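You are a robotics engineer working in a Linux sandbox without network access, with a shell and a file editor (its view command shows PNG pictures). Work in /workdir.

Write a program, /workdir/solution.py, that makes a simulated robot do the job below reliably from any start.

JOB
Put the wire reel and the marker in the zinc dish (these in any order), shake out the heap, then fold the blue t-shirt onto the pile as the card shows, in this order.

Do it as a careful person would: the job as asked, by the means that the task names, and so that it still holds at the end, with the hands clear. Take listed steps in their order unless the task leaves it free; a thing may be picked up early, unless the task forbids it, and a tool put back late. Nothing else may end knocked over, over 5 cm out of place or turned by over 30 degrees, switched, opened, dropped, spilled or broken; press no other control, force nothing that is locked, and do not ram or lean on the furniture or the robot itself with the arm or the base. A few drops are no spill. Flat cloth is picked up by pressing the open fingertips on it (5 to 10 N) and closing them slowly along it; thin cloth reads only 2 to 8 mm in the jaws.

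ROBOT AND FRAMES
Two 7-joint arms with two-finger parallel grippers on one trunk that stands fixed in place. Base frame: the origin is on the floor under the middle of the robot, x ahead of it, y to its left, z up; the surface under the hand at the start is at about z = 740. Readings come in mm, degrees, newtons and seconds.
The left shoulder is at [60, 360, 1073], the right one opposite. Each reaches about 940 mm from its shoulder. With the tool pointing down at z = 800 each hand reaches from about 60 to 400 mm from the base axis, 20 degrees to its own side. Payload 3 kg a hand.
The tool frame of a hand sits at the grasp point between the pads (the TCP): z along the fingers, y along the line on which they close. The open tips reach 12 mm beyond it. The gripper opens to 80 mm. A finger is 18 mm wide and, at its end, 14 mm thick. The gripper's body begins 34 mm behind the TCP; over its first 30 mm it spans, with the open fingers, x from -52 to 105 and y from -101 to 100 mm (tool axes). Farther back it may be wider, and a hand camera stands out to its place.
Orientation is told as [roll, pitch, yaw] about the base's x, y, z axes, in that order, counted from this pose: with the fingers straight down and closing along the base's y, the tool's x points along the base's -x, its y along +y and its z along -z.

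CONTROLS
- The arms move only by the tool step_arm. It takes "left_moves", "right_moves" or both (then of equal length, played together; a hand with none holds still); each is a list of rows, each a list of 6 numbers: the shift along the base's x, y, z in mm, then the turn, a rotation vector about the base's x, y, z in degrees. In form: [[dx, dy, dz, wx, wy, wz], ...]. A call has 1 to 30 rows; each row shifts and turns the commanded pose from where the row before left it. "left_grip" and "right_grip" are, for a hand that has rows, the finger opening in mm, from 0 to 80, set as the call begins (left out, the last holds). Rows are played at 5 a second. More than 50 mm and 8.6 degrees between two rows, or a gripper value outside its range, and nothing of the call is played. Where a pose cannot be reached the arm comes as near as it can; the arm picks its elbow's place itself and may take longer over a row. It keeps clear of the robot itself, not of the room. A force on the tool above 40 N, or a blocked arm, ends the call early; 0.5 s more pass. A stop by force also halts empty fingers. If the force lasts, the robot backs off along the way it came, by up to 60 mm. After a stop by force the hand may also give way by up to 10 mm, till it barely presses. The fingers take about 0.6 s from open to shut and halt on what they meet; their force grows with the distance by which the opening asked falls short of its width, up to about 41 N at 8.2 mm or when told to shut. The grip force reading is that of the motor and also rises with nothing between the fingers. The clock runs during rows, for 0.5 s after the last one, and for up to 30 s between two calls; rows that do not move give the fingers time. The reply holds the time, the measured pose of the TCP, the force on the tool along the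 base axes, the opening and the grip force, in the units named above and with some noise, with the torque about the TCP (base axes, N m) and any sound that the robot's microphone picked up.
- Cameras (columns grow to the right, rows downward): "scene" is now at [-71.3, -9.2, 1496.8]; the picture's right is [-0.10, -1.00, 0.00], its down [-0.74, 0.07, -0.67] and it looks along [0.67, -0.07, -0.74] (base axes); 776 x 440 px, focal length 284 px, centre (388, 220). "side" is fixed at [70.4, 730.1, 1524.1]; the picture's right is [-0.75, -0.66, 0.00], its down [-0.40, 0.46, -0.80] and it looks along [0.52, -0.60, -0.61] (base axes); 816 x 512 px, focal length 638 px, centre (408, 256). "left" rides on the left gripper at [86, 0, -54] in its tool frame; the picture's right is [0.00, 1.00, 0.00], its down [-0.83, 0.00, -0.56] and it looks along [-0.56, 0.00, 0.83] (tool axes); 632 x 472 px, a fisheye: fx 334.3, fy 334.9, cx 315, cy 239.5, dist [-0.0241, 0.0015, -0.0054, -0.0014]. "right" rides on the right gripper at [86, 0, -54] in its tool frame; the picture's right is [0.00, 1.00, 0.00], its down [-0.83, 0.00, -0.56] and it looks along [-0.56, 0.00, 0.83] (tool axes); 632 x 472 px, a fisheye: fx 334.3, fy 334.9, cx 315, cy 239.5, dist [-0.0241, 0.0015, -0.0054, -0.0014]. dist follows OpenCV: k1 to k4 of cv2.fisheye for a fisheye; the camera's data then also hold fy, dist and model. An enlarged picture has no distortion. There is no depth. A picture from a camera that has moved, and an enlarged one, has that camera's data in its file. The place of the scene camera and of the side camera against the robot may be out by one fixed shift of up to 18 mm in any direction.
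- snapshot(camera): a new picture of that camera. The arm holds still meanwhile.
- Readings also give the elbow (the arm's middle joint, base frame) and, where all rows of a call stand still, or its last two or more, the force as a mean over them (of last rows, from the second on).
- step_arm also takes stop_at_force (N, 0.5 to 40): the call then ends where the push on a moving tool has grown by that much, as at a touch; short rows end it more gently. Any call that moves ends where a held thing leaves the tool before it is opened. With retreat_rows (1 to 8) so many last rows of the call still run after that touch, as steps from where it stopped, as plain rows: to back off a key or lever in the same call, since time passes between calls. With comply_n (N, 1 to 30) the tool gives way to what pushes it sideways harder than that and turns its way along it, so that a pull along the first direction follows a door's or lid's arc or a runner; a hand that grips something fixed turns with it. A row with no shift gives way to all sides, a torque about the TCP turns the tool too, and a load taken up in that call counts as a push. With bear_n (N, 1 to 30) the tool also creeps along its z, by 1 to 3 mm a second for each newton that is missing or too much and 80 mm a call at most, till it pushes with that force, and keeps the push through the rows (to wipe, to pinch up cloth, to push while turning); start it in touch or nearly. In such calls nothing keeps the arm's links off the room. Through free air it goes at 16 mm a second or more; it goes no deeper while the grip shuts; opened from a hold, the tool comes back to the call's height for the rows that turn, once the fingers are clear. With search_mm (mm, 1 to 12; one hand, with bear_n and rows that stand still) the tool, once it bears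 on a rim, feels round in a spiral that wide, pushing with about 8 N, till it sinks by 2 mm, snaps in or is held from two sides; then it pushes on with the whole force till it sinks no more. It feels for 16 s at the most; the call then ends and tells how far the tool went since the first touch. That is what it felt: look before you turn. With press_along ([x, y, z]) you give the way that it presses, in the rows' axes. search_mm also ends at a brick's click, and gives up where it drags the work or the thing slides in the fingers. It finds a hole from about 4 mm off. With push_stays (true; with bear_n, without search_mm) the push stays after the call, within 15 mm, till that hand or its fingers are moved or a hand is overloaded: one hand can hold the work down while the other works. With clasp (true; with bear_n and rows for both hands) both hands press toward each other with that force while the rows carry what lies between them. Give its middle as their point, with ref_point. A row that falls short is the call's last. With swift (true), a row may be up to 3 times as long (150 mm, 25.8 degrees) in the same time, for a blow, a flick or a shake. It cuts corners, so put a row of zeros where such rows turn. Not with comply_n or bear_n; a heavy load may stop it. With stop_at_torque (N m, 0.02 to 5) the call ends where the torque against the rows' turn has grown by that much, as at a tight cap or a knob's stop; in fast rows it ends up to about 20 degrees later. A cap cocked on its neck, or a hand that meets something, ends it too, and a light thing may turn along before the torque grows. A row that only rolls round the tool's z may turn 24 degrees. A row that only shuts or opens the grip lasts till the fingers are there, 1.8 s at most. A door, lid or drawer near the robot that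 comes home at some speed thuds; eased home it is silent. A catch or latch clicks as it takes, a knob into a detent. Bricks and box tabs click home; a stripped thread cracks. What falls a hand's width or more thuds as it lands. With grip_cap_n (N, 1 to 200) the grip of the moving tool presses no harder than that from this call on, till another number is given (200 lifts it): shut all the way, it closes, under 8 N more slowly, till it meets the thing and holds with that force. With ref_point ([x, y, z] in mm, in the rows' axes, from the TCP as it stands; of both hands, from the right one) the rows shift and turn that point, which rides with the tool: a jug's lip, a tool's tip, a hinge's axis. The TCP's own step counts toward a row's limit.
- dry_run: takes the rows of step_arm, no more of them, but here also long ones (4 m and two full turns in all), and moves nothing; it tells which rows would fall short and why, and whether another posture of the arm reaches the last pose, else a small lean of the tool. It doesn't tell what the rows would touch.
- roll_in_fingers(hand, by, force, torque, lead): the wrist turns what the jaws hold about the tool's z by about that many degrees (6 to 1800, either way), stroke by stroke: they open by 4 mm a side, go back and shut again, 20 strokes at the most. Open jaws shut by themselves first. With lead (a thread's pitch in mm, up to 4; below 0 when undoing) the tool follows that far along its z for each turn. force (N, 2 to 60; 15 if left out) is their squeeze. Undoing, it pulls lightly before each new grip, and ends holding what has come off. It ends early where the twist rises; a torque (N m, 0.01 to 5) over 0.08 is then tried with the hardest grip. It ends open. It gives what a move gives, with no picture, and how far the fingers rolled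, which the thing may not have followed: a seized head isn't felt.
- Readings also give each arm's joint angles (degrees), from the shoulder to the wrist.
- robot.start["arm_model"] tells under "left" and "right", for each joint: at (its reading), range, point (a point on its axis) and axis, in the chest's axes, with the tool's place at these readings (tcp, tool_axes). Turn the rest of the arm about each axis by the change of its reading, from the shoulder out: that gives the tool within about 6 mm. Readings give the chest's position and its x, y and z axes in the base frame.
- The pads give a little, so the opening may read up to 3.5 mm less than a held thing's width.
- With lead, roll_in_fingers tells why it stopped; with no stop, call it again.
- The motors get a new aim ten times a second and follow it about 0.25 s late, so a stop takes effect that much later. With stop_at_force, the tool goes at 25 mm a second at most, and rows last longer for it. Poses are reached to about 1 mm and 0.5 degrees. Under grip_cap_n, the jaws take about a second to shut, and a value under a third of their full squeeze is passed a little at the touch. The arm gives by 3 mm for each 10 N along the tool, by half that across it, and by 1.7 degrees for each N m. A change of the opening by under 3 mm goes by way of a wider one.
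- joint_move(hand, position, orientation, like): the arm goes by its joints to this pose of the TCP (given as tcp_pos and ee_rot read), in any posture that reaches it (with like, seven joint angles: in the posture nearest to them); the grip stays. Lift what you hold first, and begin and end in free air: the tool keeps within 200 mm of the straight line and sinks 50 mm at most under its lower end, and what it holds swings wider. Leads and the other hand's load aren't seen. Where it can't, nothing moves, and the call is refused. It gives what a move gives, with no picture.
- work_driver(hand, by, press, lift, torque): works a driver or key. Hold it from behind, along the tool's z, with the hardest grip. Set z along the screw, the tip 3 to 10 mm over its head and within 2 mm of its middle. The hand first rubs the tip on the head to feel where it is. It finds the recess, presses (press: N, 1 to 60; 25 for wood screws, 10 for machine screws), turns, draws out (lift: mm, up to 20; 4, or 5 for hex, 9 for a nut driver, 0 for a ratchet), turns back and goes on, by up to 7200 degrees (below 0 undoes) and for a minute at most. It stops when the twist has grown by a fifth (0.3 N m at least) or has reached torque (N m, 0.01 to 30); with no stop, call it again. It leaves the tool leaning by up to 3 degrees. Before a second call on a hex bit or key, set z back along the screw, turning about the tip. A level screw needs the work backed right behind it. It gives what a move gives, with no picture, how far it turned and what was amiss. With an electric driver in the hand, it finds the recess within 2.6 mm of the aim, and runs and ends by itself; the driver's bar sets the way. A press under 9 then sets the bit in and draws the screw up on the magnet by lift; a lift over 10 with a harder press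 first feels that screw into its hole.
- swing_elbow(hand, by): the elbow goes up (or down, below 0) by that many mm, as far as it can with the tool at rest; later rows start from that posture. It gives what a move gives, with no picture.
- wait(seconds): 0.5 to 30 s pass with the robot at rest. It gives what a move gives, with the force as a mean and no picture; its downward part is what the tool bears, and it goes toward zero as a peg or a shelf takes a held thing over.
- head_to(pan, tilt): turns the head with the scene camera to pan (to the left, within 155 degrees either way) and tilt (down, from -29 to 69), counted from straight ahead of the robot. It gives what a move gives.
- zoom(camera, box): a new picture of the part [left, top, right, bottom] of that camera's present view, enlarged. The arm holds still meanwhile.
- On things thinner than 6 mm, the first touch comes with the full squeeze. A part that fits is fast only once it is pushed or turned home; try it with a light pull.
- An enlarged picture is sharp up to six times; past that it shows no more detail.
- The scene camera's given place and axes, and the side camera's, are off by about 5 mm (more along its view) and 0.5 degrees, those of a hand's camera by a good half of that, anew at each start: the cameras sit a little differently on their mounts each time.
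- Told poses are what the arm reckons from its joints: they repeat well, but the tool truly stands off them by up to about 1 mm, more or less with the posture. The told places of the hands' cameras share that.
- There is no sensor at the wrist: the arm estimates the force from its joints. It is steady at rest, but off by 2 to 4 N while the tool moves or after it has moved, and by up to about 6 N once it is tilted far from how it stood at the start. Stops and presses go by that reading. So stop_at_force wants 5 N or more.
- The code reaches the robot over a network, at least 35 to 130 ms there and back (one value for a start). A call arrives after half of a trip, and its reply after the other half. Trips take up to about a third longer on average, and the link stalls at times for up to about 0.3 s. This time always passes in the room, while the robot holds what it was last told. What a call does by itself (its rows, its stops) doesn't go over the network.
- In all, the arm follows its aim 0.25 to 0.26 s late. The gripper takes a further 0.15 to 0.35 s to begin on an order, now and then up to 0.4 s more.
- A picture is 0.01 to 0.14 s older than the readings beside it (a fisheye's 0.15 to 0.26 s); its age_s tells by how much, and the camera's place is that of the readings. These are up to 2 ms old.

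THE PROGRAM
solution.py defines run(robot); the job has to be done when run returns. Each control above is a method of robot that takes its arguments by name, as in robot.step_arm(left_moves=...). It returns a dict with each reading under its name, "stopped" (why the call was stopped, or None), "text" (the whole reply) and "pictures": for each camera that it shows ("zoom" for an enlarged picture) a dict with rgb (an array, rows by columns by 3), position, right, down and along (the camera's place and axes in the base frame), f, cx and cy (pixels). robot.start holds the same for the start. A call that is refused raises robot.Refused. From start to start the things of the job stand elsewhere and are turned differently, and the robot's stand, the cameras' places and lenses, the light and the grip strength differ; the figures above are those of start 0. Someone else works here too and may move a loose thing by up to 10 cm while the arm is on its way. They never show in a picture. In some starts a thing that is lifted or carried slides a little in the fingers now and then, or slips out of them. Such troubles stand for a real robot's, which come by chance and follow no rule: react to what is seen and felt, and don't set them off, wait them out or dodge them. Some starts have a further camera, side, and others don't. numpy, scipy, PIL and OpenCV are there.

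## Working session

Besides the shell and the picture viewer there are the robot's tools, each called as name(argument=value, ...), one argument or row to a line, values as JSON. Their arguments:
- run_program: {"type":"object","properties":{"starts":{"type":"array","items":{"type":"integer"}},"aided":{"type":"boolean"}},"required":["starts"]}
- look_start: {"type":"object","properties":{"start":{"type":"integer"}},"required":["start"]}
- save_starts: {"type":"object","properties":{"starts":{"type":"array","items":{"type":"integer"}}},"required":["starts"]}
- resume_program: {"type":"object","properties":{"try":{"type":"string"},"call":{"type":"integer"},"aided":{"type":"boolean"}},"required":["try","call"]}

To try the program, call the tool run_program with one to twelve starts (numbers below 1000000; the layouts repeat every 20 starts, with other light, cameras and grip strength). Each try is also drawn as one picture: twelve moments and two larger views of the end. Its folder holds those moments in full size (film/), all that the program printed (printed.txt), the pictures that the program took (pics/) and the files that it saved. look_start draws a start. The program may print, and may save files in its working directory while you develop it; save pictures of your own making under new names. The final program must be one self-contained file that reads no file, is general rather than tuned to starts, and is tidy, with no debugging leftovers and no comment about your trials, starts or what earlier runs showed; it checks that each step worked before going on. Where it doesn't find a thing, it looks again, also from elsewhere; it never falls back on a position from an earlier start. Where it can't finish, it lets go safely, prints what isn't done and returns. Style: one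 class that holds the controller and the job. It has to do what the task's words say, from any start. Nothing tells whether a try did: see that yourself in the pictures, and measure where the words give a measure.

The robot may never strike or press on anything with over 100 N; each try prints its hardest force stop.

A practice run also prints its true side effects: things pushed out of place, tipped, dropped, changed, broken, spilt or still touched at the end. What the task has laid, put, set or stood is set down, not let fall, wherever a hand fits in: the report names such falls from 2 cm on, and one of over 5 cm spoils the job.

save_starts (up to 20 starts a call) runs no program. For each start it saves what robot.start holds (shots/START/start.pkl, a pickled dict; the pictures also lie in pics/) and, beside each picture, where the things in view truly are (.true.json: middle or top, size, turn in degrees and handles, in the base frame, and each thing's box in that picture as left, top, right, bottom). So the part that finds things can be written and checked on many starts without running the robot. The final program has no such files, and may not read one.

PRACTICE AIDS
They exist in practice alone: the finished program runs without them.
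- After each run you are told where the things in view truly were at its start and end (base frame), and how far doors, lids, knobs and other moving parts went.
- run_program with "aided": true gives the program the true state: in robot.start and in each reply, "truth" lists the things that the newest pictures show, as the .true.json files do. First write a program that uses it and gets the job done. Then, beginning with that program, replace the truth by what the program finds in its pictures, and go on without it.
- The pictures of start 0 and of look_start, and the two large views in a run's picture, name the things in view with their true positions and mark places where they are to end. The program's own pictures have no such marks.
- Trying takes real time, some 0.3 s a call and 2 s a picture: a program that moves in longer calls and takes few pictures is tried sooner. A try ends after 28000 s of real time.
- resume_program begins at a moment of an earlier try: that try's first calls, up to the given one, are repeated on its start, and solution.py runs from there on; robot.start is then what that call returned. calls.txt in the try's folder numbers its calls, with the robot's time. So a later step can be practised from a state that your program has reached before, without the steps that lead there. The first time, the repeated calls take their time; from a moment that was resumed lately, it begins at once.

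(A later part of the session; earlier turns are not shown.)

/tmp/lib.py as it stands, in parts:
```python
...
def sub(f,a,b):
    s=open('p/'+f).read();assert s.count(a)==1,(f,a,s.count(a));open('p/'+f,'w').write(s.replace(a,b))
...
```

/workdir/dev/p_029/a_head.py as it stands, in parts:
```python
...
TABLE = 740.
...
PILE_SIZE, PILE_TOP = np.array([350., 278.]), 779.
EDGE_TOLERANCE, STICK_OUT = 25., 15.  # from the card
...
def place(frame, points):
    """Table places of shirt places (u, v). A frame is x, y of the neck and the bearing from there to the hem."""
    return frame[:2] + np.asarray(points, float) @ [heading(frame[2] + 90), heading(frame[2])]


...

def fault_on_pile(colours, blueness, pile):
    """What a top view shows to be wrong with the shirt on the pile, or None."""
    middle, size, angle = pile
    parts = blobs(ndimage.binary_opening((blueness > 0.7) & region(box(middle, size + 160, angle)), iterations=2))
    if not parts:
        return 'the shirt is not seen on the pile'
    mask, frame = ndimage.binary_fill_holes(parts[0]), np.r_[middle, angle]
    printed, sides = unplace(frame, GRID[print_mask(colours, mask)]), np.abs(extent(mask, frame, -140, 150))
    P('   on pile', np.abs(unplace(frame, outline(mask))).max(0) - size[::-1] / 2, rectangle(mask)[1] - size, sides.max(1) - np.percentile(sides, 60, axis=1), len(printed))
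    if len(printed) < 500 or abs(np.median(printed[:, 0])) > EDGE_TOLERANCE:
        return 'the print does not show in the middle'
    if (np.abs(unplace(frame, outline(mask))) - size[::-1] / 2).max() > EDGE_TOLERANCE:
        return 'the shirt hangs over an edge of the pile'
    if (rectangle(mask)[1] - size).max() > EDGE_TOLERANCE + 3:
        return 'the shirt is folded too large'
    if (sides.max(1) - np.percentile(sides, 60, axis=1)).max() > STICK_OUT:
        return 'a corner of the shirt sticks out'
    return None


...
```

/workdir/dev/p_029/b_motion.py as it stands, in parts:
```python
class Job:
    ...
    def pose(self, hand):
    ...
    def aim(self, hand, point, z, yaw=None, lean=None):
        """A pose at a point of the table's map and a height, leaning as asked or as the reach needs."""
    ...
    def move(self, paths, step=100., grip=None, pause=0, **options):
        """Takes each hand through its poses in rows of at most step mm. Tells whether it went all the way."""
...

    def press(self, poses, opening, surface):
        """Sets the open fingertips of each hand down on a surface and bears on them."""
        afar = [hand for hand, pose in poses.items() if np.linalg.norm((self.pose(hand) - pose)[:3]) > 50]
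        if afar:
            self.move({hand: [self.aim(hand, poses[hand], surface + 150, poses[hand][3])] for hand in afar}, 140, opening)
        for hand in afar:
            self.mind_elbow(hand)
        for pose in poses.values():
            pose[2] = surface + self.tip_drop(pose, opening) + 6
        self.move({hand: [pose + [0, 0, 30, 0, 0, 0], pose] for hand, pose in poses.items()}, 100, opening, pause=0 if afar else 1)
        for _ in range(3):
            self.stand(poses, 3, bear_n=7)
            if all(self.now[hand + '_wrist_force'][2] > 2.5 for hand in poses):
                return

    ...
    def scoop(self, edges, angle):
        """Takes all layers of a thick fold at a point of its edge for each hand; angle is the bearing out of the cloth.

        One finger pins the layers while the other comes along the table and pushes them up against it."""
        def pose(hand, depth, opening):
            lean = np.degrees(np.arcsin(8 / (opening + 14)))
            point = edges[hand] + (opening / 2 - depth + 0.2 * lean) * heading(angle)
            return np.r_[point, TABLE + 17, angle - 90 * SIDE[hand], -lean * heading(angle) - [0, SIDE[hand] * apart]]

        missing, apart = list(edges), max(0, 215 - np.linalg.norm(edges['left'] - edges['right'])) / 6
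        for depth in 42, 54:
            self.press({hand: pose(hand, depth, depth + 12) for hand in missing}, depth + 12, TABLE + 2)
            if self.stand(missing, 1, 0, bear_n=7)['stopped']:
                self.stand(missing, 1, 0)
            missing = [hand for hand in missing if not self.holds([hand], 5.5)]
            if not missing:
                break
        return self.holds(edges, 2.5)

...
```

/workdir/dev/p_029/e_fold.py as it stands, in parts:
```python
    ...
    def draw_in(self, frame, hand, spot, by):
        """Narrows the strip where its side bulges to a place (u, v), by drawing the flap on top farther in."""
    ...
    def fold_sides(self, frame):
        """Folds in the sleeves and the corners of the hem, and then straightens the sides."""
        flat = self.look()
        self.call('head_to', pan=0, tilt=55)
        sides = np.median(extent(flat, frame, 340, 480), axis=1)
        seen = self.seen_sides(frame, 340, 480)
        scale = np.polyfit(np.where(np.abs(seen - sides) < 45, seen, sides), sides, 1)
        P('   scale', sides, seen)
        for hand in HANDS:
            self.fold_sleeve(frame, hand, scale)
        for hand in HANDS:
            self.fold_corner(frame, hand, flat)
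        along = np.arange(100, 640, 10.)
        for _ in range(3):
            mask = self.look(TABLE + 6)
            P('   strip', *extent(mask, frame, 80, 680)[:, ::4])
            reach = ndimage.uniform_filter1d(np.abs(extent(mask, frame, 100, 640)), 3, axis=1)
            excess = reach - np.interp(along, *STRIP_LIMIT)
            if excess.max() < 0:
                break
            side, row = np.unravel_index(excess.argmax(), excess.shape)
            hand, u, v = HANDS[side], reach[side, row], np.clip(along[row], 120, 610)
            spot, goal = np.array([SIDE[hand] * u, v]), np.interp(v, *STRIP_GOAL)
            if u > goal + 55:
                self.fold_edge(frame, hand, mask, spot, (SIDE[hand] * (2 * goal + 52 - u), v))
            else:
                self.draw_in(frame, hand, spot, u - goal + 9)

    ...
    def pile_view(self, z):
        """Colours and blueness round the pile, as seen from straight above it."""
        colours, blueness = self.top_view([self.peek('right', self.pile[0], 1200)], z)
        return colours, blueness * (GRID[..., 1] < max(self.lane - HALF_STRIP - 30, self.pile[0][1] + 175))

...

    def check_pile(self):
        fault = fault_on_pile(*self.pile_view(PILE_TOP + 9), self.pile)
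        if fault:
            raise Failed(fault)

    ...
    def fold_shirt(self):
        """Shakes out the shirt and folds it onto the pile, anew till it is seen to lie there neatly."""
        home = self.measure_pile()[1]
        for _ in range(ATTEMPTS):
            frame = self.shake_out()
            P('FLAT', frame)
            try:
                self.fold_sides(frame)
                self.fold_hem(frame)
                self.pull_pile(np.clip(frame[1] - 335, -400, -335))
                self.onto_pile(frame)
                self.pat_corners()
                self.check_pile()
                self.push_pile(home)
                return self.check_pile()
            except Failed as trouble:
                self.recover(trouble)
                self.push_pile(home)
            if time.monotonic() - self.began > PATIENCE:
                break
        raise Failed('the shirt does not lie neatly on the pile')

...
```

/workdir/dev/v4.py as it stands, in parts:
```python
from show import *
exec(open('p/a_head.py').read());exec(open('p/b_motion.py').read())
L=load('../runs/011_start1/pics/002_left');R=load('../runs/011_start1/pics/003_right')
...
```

```bash
cd /workdir/runs; for s in 42 52 57 53 41 40 47; do echo == $s; grep -E "^FLAT|   sleeve|   excess|   scale|   strip|draw_in |   corner|   hem|   folded|   packet|on pile|FAILED" 029_start$s/log.txt | grep -v "^#" | cut -c1-190 | head -26; done; grep -c "leant" 029_start*/log.txt
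```

```text
== 42
FLAT [191, 10, 1]
   scale [222, -220] [228, -220]
   sleeve left 228.62 227.71
   excess 40.12 40.95 [88, 227]
   excess 8.32 0.05 [47, 227]
   sleeve right -251.41 229.8
   excess 40.1 46.53 [-67, 230]
   excess 17.38 -0.68 [-20, 230]
   corner left [217, 599] [45, 641]
   corner right [-229, 627] [-40, 647]
   strip [116, 150, 152, 132, 116, 118, 122, 120, 124, 126, 128, 128, 126, 120, 118] [-132, -138, -140, -136, -134, -134, -130, -124, -124, -124, -120, -120, -124, -124, -122]
   draw_in left [152, 150]
   strip [86, 120, 114, 118, 114, 118, 122, 124, 124, 130, 130, 130, 130, 122, 120] [-132, -138, -140, -136, -134, -134, -130, -124, -120, -124, -120, -118, -122, -124, -122]
   strip [86, 120, 114, 118, 114, 118, 122, 124, 124, 130, 128, 130, 130, 122, 120] [-132, -138, -140, -136, -134, -134, -130, -124, -120, -124, -120, -118, -122, -124, -122]
   hem [106, 658] [-108, 669] -8.5
   folded 326.49 280.0
   packet [64, 327] [-96, 327] [112, 124, 126, 124, 126, 124, 120, 120, 118, 0] [-136, -142, -146, -148, -152, -152, -152, -154, -152, 0]
   on pile [28, 16] [19, 31] [10, 13] 794
FAILED the shirt hangs over an edge of the pile
== 52
FLAT [203, -10, 3]
   scale [226, -225] [234, -231]
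   sleeve left 235.26 229.59
   excess 38.87 41.2 [82, 229]
   excess 6.84 -0.37 [40, 229]
   sleeve right -244.69 227.36
   excess 46.61 40.18 [-71, 227]
   excess 12.05 -0.2 [-31, 226]
   corner left [180, 619] [48, 644]
   corner right [-215, 610] [-39, 636]
   strip [116, 152, 156, 152, 118, 112, 116, 116, 114, 112, 110, 106, 100, 96, 96] [-128, -130, -122, -118, -124, -124, -128, -126, -122, -122, -122, -120, -118, -116, -114]
   draw_in left [155, 190]
   strip [96, 128, 124, 114, 94, 100, 106, 108, 112, 112, 110, 108, 102, 98, 98] [-128, -130, -122, -118, -124, -126, -130, -128, -122, -122, -124, -122, -118, -116, -112]
   strip [96, 126, 124, 114, 94, 100, 106, 108, 112, 112, 110, 108, 102, 98, 98] [-128, -130, -122, -118, -124, -126, -130, -128, -122, -122, -124, -122, -118, -116, -112]
   hem [98, 667] [-116, 663] -2.5
   folded 347.63 262.0
   packet [54, 352] [-98, 346] [106, 124, 130, 126, 114, 114, 112, 110, 106, 52] [-134, -142, -142, -148, -148, -150, -152, -154, -156, -60]
   on pile [17, 34] [44, 17] [4, 12] 832
FAILED the print does not show in the middle
== 57
FLAT [189, 13, 2]
   scale [224, -226] [212, -246]
   sleeve left 230.09 226.74
   excess 46.34 40.89 [87, 226]
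   excess 11.95 0.36 [46, 226]
   sleeve right -269.38 239.45
   excess 27.31 38.23 [-47, 240]
   excess 0.98 1.37 [-10, 239]
   corner left [227, 609] [43, 655]
   corner right [-206, 599] [-46, 635]
   strip [156, 154, 138, 134, 130, 132, 130, 128, 128, 126, 122, 120, 120, 116, 124] [-122, -126, -124, -124, -126, -130, -130, -132, -130, -128, -126, -122, -120, -114, -110]
   draw_in left [159, 120]
   strip [116, 114, 108, 112, 116, 124, 128, 128, 130, 132, 130, 128, 128, 126, 132] [-122, -124, -124, -124, -126, -130, -128, -130, -130, -128, -126, -122, -118, -114, -110]
   strip [116, 114, 108, 112, 116, 124, 128, 128, 130, 132, 130, 128, 128, 126, 132] [-122, -124, -124, -124, -126, -130, -130, -130, -130, -128, -126, -122, -118, -114, -110]
   hem [112, 672] [-102, 673] -11.0
   folded 323.35 274.0
   packet [74, 323] [-86, 324] [118, 124, 118, 122, 124, 128, 132, 130, 96, 0] [-134, -136, -140, -144, -144, -146, -142, -138, -130, 0]
   on pile [23, 23] [17, 21] [10, 8] 831
   on pile [12, 8] [16, 20] [2, 6] 826
== 53
FAILED a hand did not get through with the shirt
FLAT [176, -7, -1]
   scale [230, -228] [229, -240]
   sleeve left 250.25 230.23
   excess 45.24 41.02 [66, 231]
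   excess 14.18 -0.18 [25, 231]
   sleeve right -250.69 251.67
   excess 28.78 40.3 [-66, 251]
   excess 8.28 2.93 [-26, 250]
   corner left [177, 659] [43, 682]
   corner right [-197, 618] [-42, 651]
   strip [156, 146, 138, 136, 136, 134, 136, 134, 132, 128, 118, 110, 108, 108, 110] [-136, -138, -138, -138, -136, -134, -134, -130, -130, -126, -122, -118, -112, -106, -100]
   draw_in left [151, 120]
   strip [136, 130, 130, 134, 134, 134, 136, 136, 134, 128, 120, 114, 112, 110, 112] [-136, -138, -138, -138, -136, -134, -130, -130, -126, -126, -122, -116, -110, -104, -100]
   strip [136, 130, 130, 134, 134, 134, 136, 136, 134, 128, 120, 114, 112, 110, 112] [-136, -138, -138, -138, -136, -134, -130, -130, -126, -126, -122, -118, -110, -104, -100]
   hem [110, 666] [-104, 679] -4.0
   folded 341.98 274.0
   packet [77, 341] [-81, 341] [134, 126, 130, 130, 134, 132, 134, 134, 138, 0] [-136, -138, -138, -138, -138, -136, -138, -138, -138, 0]
== 41
FLAT [183, 1, 0]
   scale [232, -230] [262, -208]
   sleeve left 228.58 229.81
   excess 48.81 41.76 [89, 229]
   excess 12.24 -0.14 [47, 229]
   sleeve right -261.73 228.2
   excess 31.28 43.79 [-54, 228]
   excess 8.67 12.14 [-10, 228]
   excess 2.77 3.88 [2, 227]
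   corner left [196, 634] [43, 665]
   corner right [-175, 636] [-41, 653]
   strip [96, 154, 162, 164, 140, 120, 122, 122, 118, 116, 114, 110, 104, 104, 108] [-116, -120, -122, -128, -128, -130, -130, -126, -124, -122, -114, -114, -108, -100, -98]
   draw_in left [164, 190]
   strip [68, 118, 122, 114, 108, 106, 112, 114, 114, 114, 112, 110, 108, 108, 112] [-116, -120, -122, -128, -128, -128, -126, -126, -124, -118, -114, -114, -108, -100, -96]
   strip [68, 118, 122, 112, 108, 106, 112, 114, 114, 114, 114, 110, 108, 108, 112] [-116, -120, -122, -128, -128, -128, -126, -126, -124, -118, -114, -114, -108, -100, -96]
   hem [111, 661] [-103, 667] -12.0
FAILED the shirt slipped out of the fingers
== 40
FLAT [181, -6, -3]
   scale [232, -230] [236, -232]
   sleeve left 265.42 229.83
   excess 24.08 33.71 [52, 229]
   excess 5.72 8.0 [20, 229]
   excess -0.01 -0.01 [11, 229]
   sleeve right -262.4 230.29
   excess 33.92 47.49 [-55, 231]
   excess 11.42 15.98 [-6, 231]
   excess 4.31 6.03 [9, 230]
   corner left [154, 662] [37, 679]
   corner right [-179, 634] [-43, 654]
   strip [138, 134, 132, 128, 126, 128, 126, 126, 126, 116, 108, 106, 106, 92, 88] [-130, -132, -132, -132, -132, -134, -134, -132, -130, -126, -124, -122, -120, -114, -108]
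   strip [138, 134, 132, 128, 126, 128, 126, 126, 126, 116, 110, 106, 106, 96, 88] [-130, -132, -132, -132, -132, -134, -134, -132, -130, -126, -124, -122, -120, -114, -108]
   hem [98, 656] [-116, 672] 6.5
   folded 333.64 272.0
   packet [74, 337] [-88, 333] [132, 132, 130, 130, 128, 128, 128, 130, 130, 0] [-126, -132, -136, -138, -140, -144, -144, -146, -146, 0]
   on pile [10, 15] [14, 7] [4, 2] 804
   on pile [6, 6] [10, 10] [2, 4] 780
== 47
FLAT [186, -6, 0]
   scale [228, -224] [225, -232]
   sleeve left 281.3 229.61
   excess 18.26 25.57 [37, 229]
   excess 6.38 8.94 [11, 230]
   excess 0.64 0.9 [2, 230]
   sleeve right -252.0 226.96
   excess 29.71 41.59 [-65, 227]
   excess 3.97 5.55 [-24, 227]
   corner left [145, 665] [40, 663]
   corner right [-222, 617] [-40, 653]
   strip [136, 128, 128, 124, 126, 126, 128, 130, 128, 128, 124, 118, 110, 104, 100] [-128, -128, -130, -128, -128, -130, -130, -128, -124, -122, -120, -120, -120, -120, -122]
   strip [136, 128, 128, 124, 126, 126, 128, 130, 128, 128, 124, 118, 110, 104, 100] [-128, -128, -130, -128, -128, -130, -130, -128, -124, -122, -120, -120, -120, -120, -122]
   hem [99, 664] [-115, 674] 6.0
   folded 330.09 260.0
   packet [74, 329] [-78, 331] [136, 126, 130, 128, 128, 128, 128, 130, 128, 0] [-122, -124, -128, -128, -130, -130, -132, -132, -130, 0]
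   on pile [3, 10] [19, 3] [0, 2] 760
   on pile [2, 10] [17, 4] [4, 4] 771
029_start40/log.txt:0
029_start41/log.txt:0
029_start42/log.txt:0
029_start43/log.txt:0
029_start44/log.txt:0
029_start47/log.txt:0
029_start48/log.txt:0
029_start51/log.txt:12
029_start52/log.txt:0
029_start53/log.txt:0
029_start55/log.txt:0
029_start57/log.txt:6
```

```bash
cd /workdir/dev; cat p/d_unfold.py p/c_things.py
```

```text
    # ---- shaking out ----

    @staticmethod
    def facing(point, angle, distance, lean=66.):
        """A pose that points at a point along a bearing. At this lean the hand's camera looks about level."""
        return np.r_[point[:2] - distance * heading(angle), point[2], angle, lean * heading(angle)]

    def shake(self, hands, by=90.):
        ends = {hand: self.aim(hand, self.pose(hand), self.pose(hand)[2] + by) for hand in hands}
        self.carry({hand: [ends[hand], self.pose(hand)] * 2 for hand in hands}, 140)

    def grab_heap(self):
        """Takes hold of a heap by its top. Gives the hand that holds it, or None."""
        for z in (850, 805):
            depth = depth_inside(self.look(z - 60))
            core = GRID[depth > 0.5 * depth.max()]
            point = core[np.linalg.norm(core - GRID[depth > 0.7 * depth.max()].mean(0), axis=1).argmin()]
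            hand = HANDS[int(point[1] < self.lane)]
            yaw = self.yaw_for(hand, point, 90)
            self.move({hand: [self.aim(hand, point, 980, yaw)]}, 120, 80)
            self.mind_elbow(hand)
            self.move({hand: [self.aim(hand, point, z, yaw)]})
            self.stand([hand], 1, 0)
            if self.holds([hand], 2):
                return hand
        return None

    def grab_sleeve(self, mask, collar, face_up):
        """Pinches up a sleeve of a shirt that lies spread, with the hand from which its print will hang toward the robot."""
        edge = outline(mask)
        hand, point = free_sleeve(mask)
        if collar is not None:
            tip = max(place(collar, HALF_SHIRT[5] * [[1, 1], [-1, 1]]), key=lambda tip: tip[0])
            hand, point = HANDS[int(collar[1] < tip[1])], edge[np.linalg.norm(edge - tip, axis=1).argmin()]
        if area(mask) > 240e3:
            hand, point = 'left', edge[np.argmax(edge @ [-0.1, 1] - 1e3 * (edge[:, 0] < TABLE_EDGE + 40))]
        elif face_up:
            hand = OTHER[hand]
        beyond = np.linalg.norm(edge - SHOULDER[hand][:2], axis=1) > TABLE_REACH
        nearest = edge[np.argmin(np.linalg.norm(edge - point, axis=1) + 1e3 * beyond)]
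        if np.linalg.norm(nearest - point) < 120:
            point = nearest
        else:
            hand = HANDS[int(point[1] < 0)]
        way = inward(mask, point)
        P('   grab', hand, point)
        if not self.pinch({hand: (point + 24 * way, self.yaw_for(hand, point, bearing(way)), way)}):
            raise Failed('the shirt could not be picked up')
        return hand

    def hang_up(self, holder):
        """Lets the shirt hang from one hand, with the other hand open beside it."""
        free, top = OTHER[holder], np.array([HANG_X, self.lane])
        if self.holds([free]):
            self.carry({hand: [self.aim(hand, (HANG_X - 30, self.lane + y * SIDE[hand]), z, -40 * SIDE[hand])]
                        for hand, y, z in ((holder, 50, 1330), (free, 260, 1230))}, 120)
            self.stand([free], 1, 80)
        self.carry({holder: [self.aim(holder, self.pose(holder), max(1000, self.pose(holder)[2])),
                             self.aim(holder, top, HANG_Z, bearing(top - SHOULDER[holder][:2]))],
                    free: [self.aim(free, (500, self.lane + 340 * SIDE[free]), 1150, -60 * SIDE[free])]}, 120, grip={free: 80})
        self.shake([holder], -110)

    def take_lowest(self, holder):
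        """Grasps the lowest point of the hanging shirt, a sleeve or a corner of the hem. Gives the span then held."""
        taker, top = OTHER[holder], self.pose(holder)[:3]
        for approach, above, deep in ((80, 25, 12), (50, 45, 18), (108, 60, 18), (70, 110, 25)):
            level = np.clip(lowest(*side_view(self.snapshot('scene'), top))[2], 885, 1300)
            rays = []
            for angle in (108, 70):
                self.repose(taker, self.facing([HANG_X, self.lane, level + 5], -angle * SIDE[taker], 290), SIDEWAYS_JOINTS)
                picture = self.snapshot(taker)
                rays.append((picture['position'], lowest(*side_view(picture, top))))
            bottom = meet(rays)[0]
            P('   lowest', level, bottom, meet(rays)[1])
            bottom = np.r_[np.clip(bottom[:2], top[:2] - 150, top[:2] + 150), max(bottom[2] + above, 880)]
            angle = -approach * SIDE[taker]
            self.carry({taker: [self.facing(bottom, angle, 130, 72), self.facing(bottom, angle, -deep, 72)]})
            self.stand([taker], 1, 0)
            if self.holds([taker], 1.9):
                return np.linalg.norm(bottom - top)
            self.stand([taker], 1, 80)
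            self.carry({taker: [self.facing(bottom, angle, 200, 72)]})
        raise Failed('the lowest point of the shirt could not be grasped')

    def span(self):
        return np.linalg.norm((self.pose('left') - self.pose('right'))[:2])

    def sweep(self, span, way, step=100., twist=0., **options):
        """Takes an edge that both hands hold through places (x, y, z, turn), the turn counted from square to the robot.

        A twist turns the cloth between the hands toward the robot. At a narrow span the wrists lean apart."""
        paths = {}
        for hand, side in SIDE.items():
            poses = np.array([self.aim(hand, (x, y) + side * span / 2 * heading(90 + turn), z, turn - side * (90 + twist)) for x, y, z, turn in way])
            poses[:, 5] = -side * np.maximum(-side * poses[:, 5], (215 - span) / 6)
            paths[hand] = poses
        self.carry(paths, step, **options)

    def spread(self, span, twist=0.):
        """Holds the shirt up between the hands, square to the robot."""
        self.sweep(span, [(SPREAD_X, self.lane, UNDER_SHELF, 0)], twist=twist)

    def front_view(self):
        """The shirt between the hands as the head sees it: points, cloth mask and colours."""
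        left, right = (self.pose(hand)[:3] for hand in HANDS)
        picture = self.snapshot('scene')
        points, mask, _ = side_view(picture, (left + right) / 2, max((left - right)[1] / 2 + 40, 330))
        return points, mask, sample(picture, points)[0]

    def tighten(self, widest):
        """Widens the hold by as much as the upper edge sags."""
        for _ in range(2):
            points, mask, _ = self.front_view()
            span, middle = self.span(), mask.shape[1] // 2
            sag = self.pose('left')[2] - np.median(points[mask[:, middle - 15:middle + 15].argmax(0), 0, 2]) - 25
            wider = min(widest, np.hypot(span, 2 * max(sag, 0)))
            P('   sag', sag, span, wider)
            if wider < span + 8:
                return
            self.spread(wider)

    def lower(self, start, end, y, top, bottom, twist=0., curve=1.35):
        """Lays the hanging shirt down from its lower end on, the hands going from x = start to x = end, at first faster than they sink."""
        self.sweep(self.span(), [(start + (end - start) * t, y, top + (bottom - top) * t ** curve, 0) for t in np.linspace(0, 1, 15)], 120, twist)

    def farthest(self, y, z):
        """The largest x to which both hands can take what they hold."""
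        shoulder = SHOULDER['left']
        return shoulder[0] + np.sqrt(915 ** 2 - (z - shoulder[2]) ** 2 - (abs(y) - self.span() / 2 + shoulder[1]) ** 2)

    def lay(self, start, end, top, bottom, twist=0.):
        """Lays the hanging shirt down in the lane, toward the robot, and lets go of it."""
        start = min(start, self.farthest(self.lane, top))
        self.sweep(self.span(), [(start, self.lane, max(top, self.pose('left')[2]), 0)], 70, twist, pause=3)
        self.lower(start, end, self.lane, top, bottom, twist)
        self.slip_off(HANDS, heading(180))

    def open_in_air(self, holder, by_sleeve):
        """Passes the shirt on by its lowest point till it hangs open between two far corners, shakes it and lays it down."""
        for tries in range(6):
            self.hang_up(holder)
            span, stay = self.take_lowest(holder), by_sleeve and tries < 1
            if span > 580:
                self.spread(span - 10)
                self.tighten(span + 30)
                self.shake(HANDS)
                hanging = self.front_view()[1].sum() * 9
                P('   diagonal', span, hanging)
                if hanging > (140e3 if stay else 100e3 if tries < 2 else 70e3):
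                    return self.lay(860, 300, TABLE + 505, TABLE + 60)
            if span < 580 or not stay:
                holder = OTHER[holder]
        raise Failed('the shirt does not hang open')

    def lay_by_shoulders(self, collar):
        """Takes a shirt whose collar lies face up by the shoulders, shakes it and lays it face down, hem first, toward the robot."""
        hold = HALF_SHIRT[4] + [-1, 17]
        spots = sorted(((place(collar, hold * [side, 1]), collar[2] - 25 * side) for side in (1, -1)), key=lambda spot: -spot[0][1])
        turn = wrap(bearing(spots[0][0] - spots[1][0]) - 90)
        if not self.pinch({hand: (point, self.yaw_for(hand, point, closing, 0.8 * turn - 70 * SIDE[hand]), heading(closing))
                           for hand, (point, closing) in zip(HANDS, spots)}):
            raise Failed('the shoulders could not be pinched up')
        middle, span = (self.pose('left') + self.pose('right'))[:2] / 2, self.span()
        self.sweep(span - 15, [(*middle, 880, turn), (*(middle + [SPREAD_X, self.lane]) / 2, 1150, turn / 2)])
        self.spread(span - 6, 25)
        self.shake(HANDS)
        self.lay(940, COLLAR_X + 12 + hold[1], TABLE + SHIRT_LENGTH - hold[1] + 30, TABLE + 22, 11)

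    def flat_frame(self, mask):
        """The shirt's frame if it lies flat, with its collar open toward the robot, where it can be folded; else None."""
        frame, across = np.array([COLLAR_X, self.lane, 0]), np.arange(-120, 121, 30)
        for _ in range(2):
            sides = extent(mask, frame, 350, 580)
            slope, middle = np.polyfit(np.arange(350, 580, 10), sides.mean(0), 1)
            skew, end = np.polyfit(across, far_edge(mask, frame, across), 1)
            turn = np.degrees(np.arctan((slope - skew) / 2))
            frame = np.r_[place(frame, (middle + 460 * slope, end + 462 - SHIRT_LENGTH)) - 460 * heading(frame[2] + turn), frame[2] + turn]
        collar = lookup(mask.astype(float), [(max(TABLE_EDGE + 12, frame[0] + 70), frame[1] + u) for u in range(-100, 101, 20)]).mean()
        widths, crook = sides[0] - sides[1], np.ptp(far_edge(mask, frame, across))
        P('   flat', frame, np.percentile(widths, [10, 50, 90]), collar, np.degrees(slope), np.degrees(skew), crook)
        if collar > 0.9 and np.median(widths) > 2 * HALF_WIDTH - 36 and crook < 24 and abs(frame[2]) < 8 \
                and -50 < frame[0] - COLLAR_X < 35 and abs(frame[1] - self.lane) < 50:
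            return frame
        return None

    def open_further(self):
        """One round of shaking out, chosen by how the shirt lies. Gives its frame instead if it lies flat already."""
        try:
            mask = self.look()
        except Unseen:
            return self.off_pile()
        shown = print_mask(self.colours, mask).sum()
        P('   fits', round(area(mask)), shown)
        frame = self.flat_frame(mask) if area(mask) > 240e3 and shown < 50 else None
        if frame is not None:
            return frame
        collar, miss = fit_collar(mask)
        P('   collar', collar, miss)
        if miss > 3.8 or area(mask) < 110e3:
            collar = None
        if collar is not None and shown > 50 and abs(wrap(collar[2] - 180)) < 75:
            return self.lay_by_shoulders(collar)
        holder = self.grab_heap() if area(mask) < 55e3 else None
        return self.open_in_air(holder or self.grab_sleeve(mask, collar, shown > 250), area(mask) > 110e3)

    def shake_out(self):
        """Gets the shirt to lie flat and face down, collar toward the robot. Gives its frame."""
        self.call('head_to', pan=0, tilt=25)
        for _ in range(20):
            try:
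                frame = self.open_further()
                if frame is not None:
                    return frame
            except Unseen:
                raise
            except Failed as trouble:
                self.recover(trouble)
            if time.monotonic() - self.began > LAST_ROUND:
                break
        raise Failed('the shirt does not lie flat')

    def recover(self, trouble):
        """Tells what went wrong, lowers what the hands still hold to the middle of the lane, and lets go."""
        print(f'At {self.now["time_s"]:.0f} s: {trouble}.')
        P('FAILED', trouble)
        hands = [hand for hand in HANDS if self.holds([hand])]
        if hands:
            way = [(720, 1300)] * int(max(self.pose(hand)[2] for hand in hands) > 1000) + [(450, 850)]
            self.move({hand: [self.aim(hand, (x, self.lane + 40 + 120 * SIDE[hand]), z) for x, z in way] for hand in hands})
            self.let_go(hands, 80)

    # ---- clearing the table ----

    def locate(self, name, pictures):
        """Where a loose thing is, and the bearing of its long side, or None."""
        z = TABLE + THINGS[name][1]
        sightings = [(picture['position'], find_thing(name, *self.top_view([picture], z))) for picture in pictures]
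        sightings = [(origin, found) for origin, found in sightings if found]
        if not sightings:
            return None
        point, miss = meet([(origin, np.r_[found[0], z]) for origin, found in sightings])
        if len(sightings) < 2 or miss > 20 or point[2] < z + 30:
            point = np.r_[sightings[-1][1][0], z]
        return point, sightings[-1][1][2]

    def pick(self, name, point, angle, dish):
        """Takes a loose thing with the right hand, after a close look from where it is about to reach down."""
        size, half_height = THINGS[name][:2]
        yaw = self.yaw_for('right', point, angle + 90) if size[0] > size[1] else 0.
        for _ in range(4):
            if self.lean_needed('right', point) > 45:
                raise Failed(f'the {name} is out of reach')
            self.move({'right': [self.aim('right', point, 1000, yaw)]}, 140, 80)
            found = find_thing(name, *self.top_view([self.peek('right', point, point[2] + 150, yaw)], point[2] + 5))
            if found is None:
                return False
            shift, point = np.linalg.norm(found[0] - point[:2]), np.r_[found[0], point[2]]
            if shift < 25:
                break
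        # A thing on its side is taken across its narrow way; a round one near the dish, along the nearest wall.
        on_side, beyond = found[1][0] > 1.4 * found[1][1], np.abs(unplace(np.r_[dish[0], dish[1]], point[:2]))[::-1] - DISH_SIZE / 2
        closing = found[2] + 90 if on_side else dish[1] + 90 * (beyond[0] > beyond[1]) if beyond.max() < 70 else 90
        width, height = (2 * half_height, size[1]) if on_side else (size[1], 2 * half_height)
        opening = min(80, width + (22 if beyond.max() < 70 else 60))
        goal = self.aim('right', point, point[2], self.yaw_for('right', point, closing))
        goal[2] += self.tip_drop(goal, opening) + max(3, height - 37) - half_height
        self.move({'right': [goal + [0, 0, 70, 0, 0, 0], goal + [0, 0, 32, 0, 0, 0]]}, 60, opening)
        self.move({'right': [goal]}, 8, stop_at_force=10)
        if self.pose('right')[2] < goal[2] + 8:
            self.stand(['right'], 1, 0)
        if max(8, width - 22) < self.opening('right') < size[1] + 12:
            return True
        self.let_go(['right'], opening)
        return False

    def put_in_dish(self, name, dish):
        """Carries the held thing to the dish, low over its rim, and sets it down in it. Tells whether that went well."""
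        grasp, held = self.pose('right'), self.opening('right')
        yaw = self.yaw_for('right', dish[0], dish[1] + 90 * (THINGS[name][0][0] > THINGS[name][0][1]))

        def carried(poses, step, **options):
            self.move({'right': poses}, step, **options)
            return self.opening('right') > held - 9

        spot = dish[0] + THINGS[name][3] * heading(wrap(dish[1] + 90, 180))
        goal = self.aim('right', spot, grasp[2], yaw, max(8, self.lean_needed('right', np.r_[spot, TABLE])))
        over = goal + [0, 0, 44, 0, 0, 0]
        beside = over + [-30, 170, 0, 0, 0, 0]
        high = max(950 if grasp[1] > beside[1] + 250 else 850, grasp[2] + 60)
        placed = carried([self.aim('right', grasp, high), self.aim('right', beside, high, yaw), beside], 80) and carried([over], 45)
        placed = placed and carried([goal], 6, stop_at_force=6) and self.pose('right')[2] < goal[2] + 20
        if not placed and self.opening('right') > 8:
            self.move({'right': [self.aim('right', self.pose('right'), over[2]), beside]}, 45)
            self.move({'right': [beside - [0, 0, 48, 0, 0, 0]]}, 6, stop_at_force=6)
        self.let_go(['right'], min(80, held + 13))
        return placed

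    def clear_table(self):
        """Puts the loose things in the dish, till each has been set down there and is seen there."""
        def dish_in(pictures):
            return find_dish(self.top_view(pictures, TABLE + 13)[1])

        dish, unsettled = None, set()
        for _ in range(10):
            rough = self.search('dish', dish_in)
            if dish is None or np.linalg.norm(rough[0] - dish[0]) > 28:
                dish = dish_in([self.peek('right', rough[0], 1060)]) or rough
            inside = depth_inside(region(box(dish[0], DISH_SIZE, dish[1])))
            for name in THINGS:
                point, angle = self.search(name, lambda pictures: self.locate(name, pictures))
                P('   thing', name, point, angle, dish[0], dish[1])
                in_dish = lookup(inside, [point[:2]])[0] > 0
                if name in unsettled or not in_dish:
                    unsettled.discard(name)
                    if self.pick(name, point + [0, 0, 4 * in_dish], angle, dish) and not self.put_in_dish(name, dish):
                        unsettled.add(name)
                    break
            else:
                return dish
        raise Failed('the reel and the marker are not both in the dish')

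    def survey(self, dish):
        """Notes where the pile is, and lays the lane for the shirt clear of it."""
        self.pile = self.search('pile', lambda pictures: find_pile(self.top_view(pictures, PILE_TOP - 8)[1]))
        self.lane = np.clip(box(*self.pile)[:, 1].max() + 515, -70, 0)
        behind_dish = (GRID[..., 0] > 830) & (GRID[..., 1] < dish[0][1] + 230)
        self.taken |= region(box(dish[0], DISH_SIZE + 30, dish[1])) | behind_dish | (GRID[..., 1] < self.pile[0][1])
```

```bash
cd /workdir/dev; python3 - <<'E'
import sys; sys.path.insert(0,'/tmp')
from lib import *
sub('p/b_motion.py','''    def press(self, poses, opening, surface):
        """Sets the open fingertips of each hand down on a surface and bears on them."""
        afar = [hand for hand, pose in poses.items() if np.linalg.norm((self.pose(hand) - pose)[:3]) > 50]
        if afar:
            self.move({hand: [self.aim(hand, poses[hand], surface + 150, poses[hand][3])] for hand in afar}, 140, opening)
''','''    def press(self, poses, opening, surface, leaning=False):
        """Sets the open fingertips of each hand down on a surface and bears on them. Hands that work close together come already leaning."""
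        afar = [hand for hand, pose in poses.items() if np.linalg.norm((self.pose(hand) - pose)[:3]) > 50]
        if afar:
            self.move({hand: [self.aim(hand, poses[hand], surface + 150, poses[hand][3], poses[hand][4:] if leaning else None)]
                       for hand in afar}, 140, opening)
''')
sub('p/b_motion.py','for hand in missing}, depth + 12, TABLE + 2)','for hand in missing}, depth + 12, TABLE + 2, leaning=True)')
sub('p/e_fold.py','self.draw_in(frame, hand, spot, u - goal + 9)','self.draw_in(frame, hand, spot, u - goal + np.interp(v, [200, 320], [-2, 9]))')
sub('p/a_head.py','''def fault_on_pile(colours, blueness, pile):
    """What a top view shows to be wrong with the shirt on the pile, or None."""''','''def fault_on_pile(colours, blueness, pile, slack):
    """What a top view shows to be wrong with the shirt on the pile, or None. The slack allows for doubt about the pile's place."""''')
sub('p/a_head.py','abs(np.median(printed[:, 0])) > EDGE_TOLERANCE:','abs(np.median(printed[:, 0])) > EDGE_TOLERANCE + slack:')
sub('p/a_head.py','size[::-1] / 2).max() > EDGE_TOLERANCE:','size[::-1] / 2).max() > EDGE_TOLERANCE + slack:')
sub('p/a_head.py','axis=1)).max() > STICK_OUT:','axis=1)).max() > STICK_OUT + slack / 2:')
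sub('p/e_fold.py','''    def check_pile(self):
        fault = fault_on_pile(*self.pile_view(PILE_TOP + 9), self.pile)''','''    def check_pile(self, slack=0.):
        fault = fault_on_pile(*self.pile_view(PILE_TOP + 9), self.pile, slack)''')
sub('p/e_fold.py','return self.check_pile()','return self.check_pile(slack=10.)')
E
cd ../runs; grep -n -B6 "FAILED" 029_start44/log.txt 029_start53/log.txt | cut -c1-260; grep -E "^FLAT|   fits|   collar|   flat|   diagonal|   grab" 029_start44/log.txt | cut -c1-150
```

```text
029_start44/log.txt-207-#151 t265.6|3723 carry<sweep 6  l:477,219,1146 F-1,-1,-1 w3.6 r[0,0,-69] q[-19,-26,32,130,14,73,-62] r:626,-170,1145 F1,0,-1 w4.2 r[0,0,111] q[8,7,12,99,-1,74,-92]
029_start44/log.txt-208-#152 t267.1|3752 carry<sweep 4  l:520,142,1430 F0,-1,-2 w3.6 r[6,0,-115] q[-8,2,34,63,-1,110,-89] r:520,-282,1431 F1,2,-1 w4.2 r[-2,0,115] q[3,-4,6,68,1,114,-106]
029_start44/log.txt-209-#153 t268.5|3773 carry<shake 4  l:516,143,1434 F-2,0,0 w3.6 r[6,0,-116] q[-7,1,33,63,-1,110,-90] r:515,-282,1435 F-2,1,2 w4.2 r[-2,1,115] q[3,-4,6,68,0,114,-105]
029_start44/log.txt-210-#154 t272.0|3829 carry<sweep 9  l:906,142,1430 F-2,-4,-2 w3.6 r[90,-4,-104] q[13,55,5,23,-7,12,-84] r:909,-283,1430 F0,-1,3 w4.2 r[-74,6,97] q[3,38,4,45,-3,23,-95]
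029_start44/log.txt-211-#155 t274.1|3857 carry<sweep 16  l:903,142,1353 F-2,-3,-2 w3.6 r[65,-3,-103] q[14,63,3,6,-2,47,-86] r:860,-282,1335 F0,1,3 w4.0 r[-40,4,100] q[3,32,4,50,-3,59,-94]
029_start44/log.txt-212-     ! left hand out of reach, approached as far as the arm can: row 3 (row 3: joint 4 at its end (1 is at the shoulder); short by 45.0 mm and 17.0 degrees)
029_start44/log.txt:213:FAILED a hand did not get through with the shirt
--
029_start44/log.txt-284-#203 t0.0|5092 front_view<open_in_air snapshot scene
029_start44/log.txt-285-     shirt 505,-100,1051 507,-447,1385 587,-215,962 507,301,1398 552,131,1075 top 1427 open 0.17
029_start44/log.txt-286-   diagonal 752.67 188244
029_start44/log.txt-287-#204 t365.9|5122 carry<sweep 8  l:866,301,1430 F-1,-3,-3 w2.5 r[58,-3,-92] q[1,29,6,49,-4,44,-85] r:867,-442,1428 F0,-1,3 w1.9 r[-58,5,87] q[-15,31,17,48,-13,44,-91]
029_start44/log.txt-288-#205 t367.7|5161 carry<sweep 16  l:748,302,1195 F0,-1,0 w2.3 r[4,0,-90] q[0,24,6,68,-3,84,-84] r:747,-444,1197 F0,1,1 w0.0 r[-5,0,90] q[-19,24,17,70,-7,83,-93]
029_start44/log.txt-289-     ! stopped in row 7 (right hand): the held thing left the tool; the commanded pose is now the measured one
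029_start44/log.txt:290:FAILED the shirt slipped out of the fingers
--
029_start53/log.txt-149-#109 t176.7|2558 carry<sweep 6  l:461,276,1148 F0,-1,-1 w4.2 r[0,0,-67] q[-10,-28,18,134,9,73,-63] r:622,-106,1146 F-3,0,0 w3.8 r[0,0,113] q[-18,14,47,94,-11,76,-82]
029_start53/log.txt-150-#110 t179.0|2609 carry<sweep 4  l:521,212,1428 F-1,0,0 w4.2 r[4,0,-115] q[0,-3,17,68,1,111,-98] r:520,-212,1430 F-2,1,-1 w4.2 r[-4,1,115] q[-25,-4,40,68,2,111,-99]
029_start53/log.txt-151-#111 t180.3|2643 carry<shake 4  l:516,212,1432 F-5,-2,2 w4.2 r[4,1,-115] q[1,-3,16,68,1,111,-98] r:516,-211,1432 F-4,3,0 w3.8 r[-4,1,115] q[-22,-4,38,68,2,111,-98]
029_start53/log.txt-152-#112 t183.7|2722 carry<sweep 9  l:922,212,1428 F-1,1,2 w3.8 r[90,1,-100] q[6,52,9,29,-12,9,-86] r:922,-214,1430 F-1,1,-2 w3.8 r[-90,1,100] q[8,51,4,31,-6,8,-89]
029_start53/log.txt-153-#113 t185.3|2750 carry<sweep 16  l:913,212,1352 F-1,1,0 w3.8 r[62,1,-100] q[8,62,30,6,-30,51,-89] r:874,-212,1337 F-2,1,-1 w3.8 r[-46,1,101] q[7,34,6,49,-5,51,-89]
029_start53/log.txt-154-     ! left hand out of reach, approached as far as the arm can: row 3 (row 3: joint 4 at its end (1 is at the shoulder); short by 41.0 mm and 16.0 degrees)
029_start53/log.txt:155:FAILED a hand did not get through with the shirt
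   fits 35006 0
   collar [539, -353, 97] 13.963841
   diagonal 653.57 134676
   fits 142219 0
   collar [552, 50, 212] 7.806801
   grab left [591, -31]
   diagonal 742.51 214848
   fits 227006 693
   collar [645, 147, 225] 1.16744
   fits 287225 0
   flat [184, -78, -2] [452, 454, 458] 0.44 -1.92 -2.07 7.97
   collar [872, -159, 177] 9.656527
   grab left [416, 230]
   diagonal 671.62 214785
   fits 221800 734
   collar [649, 177, 222] 1.5859299
   fits 59081 0
   collar [809, -18, -16] 6.444757
   grab right [864, -272]
   diagonal 684.42 171468
   fits 168519 565
   collar [644, -245, 144] 4.4751
   grab left [722, -7]
   diagonal 752.67 188244
   fits 89300 0
   collar [602, 176, -67] 6.990661
   grab left [811, -49]
   diagonal 708.33 217404
   fits 213619 0
   collar [656, 125, 221] 3.5341444
   grab left [639, -272]
Traceback (most recent call last):
  File "<stdin>", line 3, in <module>
  File "/tmp/lib.py", line 3, in sub
    s=open('p/'+f).read();assert s.count(a)==1,(f,a,s.count(a));open('p/'+f,'w').write(s.replace(a,b))
      ~~~~^^^^^^^^
FileNotFoundError: [Errno 2] No such file or directory: 'p/p/b_motion.py'
```

```bash
cd /workdir/runs; head -60 029_start40/log.txt | cut -c1-200 | grep -v "     shirt"; ls 029_start40 029_start40/film; ls 029_start40/pics | tail -5
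```

```text
#1 t1.7|2 rest<overlook 5  l:331,210,1400 F0,2,-3 w80.1 r[0,0,0] q[16,-33,7,100,4,113,24] r:330,-210,1400 F1,0,-1 w80.1 r[0,0,0] q[10,-34,10,100,6,113,21]
#2 t0.0|4 overlook<search snapshot left
#3 t0.0|6 overlook<search snapshot right
#4 t4.5|9 peek<clear_table 6  r:728,-635,1060 F1,-1,0 w80.1 r[0,0,0] q[-10,35,-18,72,10,75,-28]
#5 t0.0|10 peek<clear_table snapshot right
#6 t7.4|14 rest<overlook 7  l:331,209,1400 F0,0,-1 w80.1 r[0,0,0] q[16,-33,7,100,4,113,24] r:330,-210,1399 F1,-1,0 w80.1 r[0,0,0] q[12,-34,9,100,5,113,22]
#7 t0.0|16 overlook<search snapshot left
#8 t0.0|18 overlook<search snapshot right
   thing wire reel [381, 56, 754] -89.17 [760, -628] 90
#9 t9.9|20 pick<clear_table 4  r:382,56,1000 F1,0,0 w80.1 r[0,0,0] q[14,1,38,128,-1,50,53]
#10 t11.6|21 peek<pick 2  r:403,57,905 F2,0,0 w80.1 r[0,0,0] q[16,16,34,129,-14,39,61]
#11 t0.0|23 peek<pick snapshot right
#12 t13.7|25 pick<clear_table 3  r:382,63,786 F0,-1,0 w80.1 r[0,0,0] q[26,31,24,128,-28,26,72]
#13 t15.5|28 pick<clear_table 4  r:382,62,755 F0,0,0 w80.1 r[0,0,0] q[28,35,21,127,-31,23,74]
#14 t17.2|30 pick<clear_table 1  r:382,62,756 F0,1,0 w41.6 r[0,0,0] q[28,35,21,127,-31,23,74]
#15 t20.7|36 carried<put_in_dish 14  r:759,-458,799 F-1,0,-2 w41.6 r[-3,-8,0] q[-15,46,8,95,-13,32,1]
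#16 t22.1|39 carried<put_in_dish 4  r:789,-626,800 F1,0,-1 w41.3 r[-3,-8,0] q[-26,58,9,72,-10,43,-15]
#17 t24.5|42 carried<put_in_dish 8  r:789,-628,762 F1,0,-1 w41.3 r[-3,-8,0] q[-26,63,8,69,-10,41,-15]
     ! stopped in row 8 (right hand): the force on the tool changed by as much as was asked; the commanded pose now lies on the row's line, as far along as the tool got
#18 t25.7|44 let_go<put_in_dish 1  r:789,-628,762 F0,0,0 w54.2 r[-3,-8,0] q[-26,63,8,69,-10,41,-15]
#19 t26.5|45 let_go<put_in_dish 1  r:788,-627,850 F1,0,-2 w54.2 r[-1,-2,0] q[-26,56,8,65,-9,57,-16]
#20 t29.1|48 rest<overlook 8  l:329,210,1400 F0,0,-2 w80.1 r[0,0,0] q[16,-33,7,100,4,113,24] r:330,-211,1402 F0,0,-1 w80.1 r[0,0,0] q[-15,-38,22,99,14,116,10]
#21 t0.0|50 overlook<search snapshot left
#22 t0.0|51 overlook<search snapshot right
   thing wire reel [786, -639, 754] -28.14 [760, -628] 90
   thing marker [472, -418, 749] 53.67 [760, -628] 90
#23 t31.7|55 pick<clear_table 4  r:473,-418,1000 F1,-1,-1 w80.1 r[0,0,54] q[-10,-17,2,148,0,49,-62]
#24 t32.7|57 peek<pick 2  r:485,-399,899 F1,0,-1 w80.1 r[0,0,54] q[-9,-2,3,151,0,31,-59]
#25 t0.0|58 peek<pick snapshot right
#26 t34.2|60 pick<clear_table 3  r:479,-416,787 F0,-1,0 w80.1 r[0,0,52] q[-10,17,1,151,-2,12,-58]
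#27 t36.1|62 pick<clear_table 5  r:478,-416,755 F0,0,0 w80.1 r[0,0,52] q[-9,23,1,149,-3,8,-58]
#28 t37.7|64 pick<clear_table 1  r:478,-416,755 F1,0,1 w17.5 r[0,0,52] q[-9,23,1,149,-3,8,-58]
#29 t40.4|69 carried<put_in_dish 10  r:703,-458,800 F1,0,-1 w17.5 r[8,-3,-90] q[8,39,-16,109,18,26,70]
#30 t41.9|72 carried<put_in_dish 4  r:733,-627,799 F1,0,0 w17.5 r[7,-3,-90] q[-9,50,-15,90,18,35,58]
#31 t44.3|76 carried<put_in_dish 8  r:734,-628,765 F0,0,1 w17.5 r[8,-3,-90] q[-10,54,-14,88,19,33,57]
     ! stopped in row 8 (right hand): the force on the tool changed by as much as was asked; the commanded pose now lies on the row's line, as far along as the tool got
#32 t45.8|78 let_go<put_in_dish 1  r:733,-628,764 F2,-1,0 w30.4 r[8,-3,-90] q[-10,54,-14,88,20,33,57]
#33 t46.5|79 let_go<put_in_dish 1  r:732,-627,852 F2,-1,-1 w30.4 r[0,0,-90] q[-8,47,-17,82,16,53,60]
#34 t49.0|82 rest<overlook 8  l:329,210,1400 F0,1,-3 w80.1 r[0,0,0] q[16,-33,7,100,4,113,24] r:330,-211,1403 F0,-1,0 w80.1 r[0,0,0] q[22,-33,4,100,2,113,26]
#35 t0.0|84 overlook<search snapshot left
#36 t0.0|85 overlook<search snapshot right
   thing wire reel [794, -643, 754] -29.1 [760, -628] 90
   thing marker [737, -667, 749] -85.26 [760, -628] 90
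#37 t51.7|89 peek<pile_view 5  r:390,-673,1199 F0,0,-1 w80.1 r[0,0,0] q[19,-32,-49,119,-24,85,-23]
#38 t0.0|91 peek<pile_view snapshot right
   pile [460, -685] [336, 268] 0.77
#39 t53.2|93 shake_out<fold_shirt head_to 
#40 t55.2|95 rest<overlook 6  l:330,198,1400 F-1,1,-1 w80.1 r[0,0,0] q[16,-32,8,99,5,113,25] r:330,-222,1400 F2,-1,-1 w80.1 r[0,0,0] q[22,-34,3,101,2,113,25]
#41 t0.0|96 overlook<search snapshot left
#42 t0.0|98 overlook<search snapshot right
   fits 34500 0
   collar [537, -255, 97] 14.072362
#43 t57.2|100 grab_heap<open_further 4  r:490,-162,980 F0,0,0 w80.1 r[0,0,0] q[19,-5,6,139,1,46,24]
#44 t58.9|129 grab_heap<open_further 2  r:490,-163,849 F2,0,-1 w80.1 r[0,0,0] q[19,12,6,143,-3,26,27]
#45 t61.7|202 grab_heap<open_further 1  r:490,-163,850 F1,0,-1 w7.0 r[0,0,0] q[19,12,5,143,-3,26,27]
#46 t64.5|272 carry<hang_up 9  l:500,329,1151 F0,1,-1 w80.1 r[0,0,-60] q[24,-22,-18,129,-7,72,-50] r:600,-12,1640 F1,0,0 w6.6 r[0,-68,33] q[27,8,7,53,-1,52,0]
#47 t67.5|324 carry<shake 8  r:600,-11,1641 F1,-1,2 w6.6 r[1,-68,32] q[26,8,8,52,-2,52,1]
#48 t0.0|327 take_lowest<open_in_air snapshot scene
029_start40:
calls.txt
film
film.png
log.txt
pics
printed.txt
solution.py

029_start40/film:
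00_0s.png
01_26s.png
02_65s.png
03_85s.png
04_100s.png
05_117s.png
06_156s.png
07_196s.png
08_211s.png
09_228s.png
10_319s.png
11_367s.png
266_right.png
269_left.json
269_left.png
270_right.json
270_right.png
```

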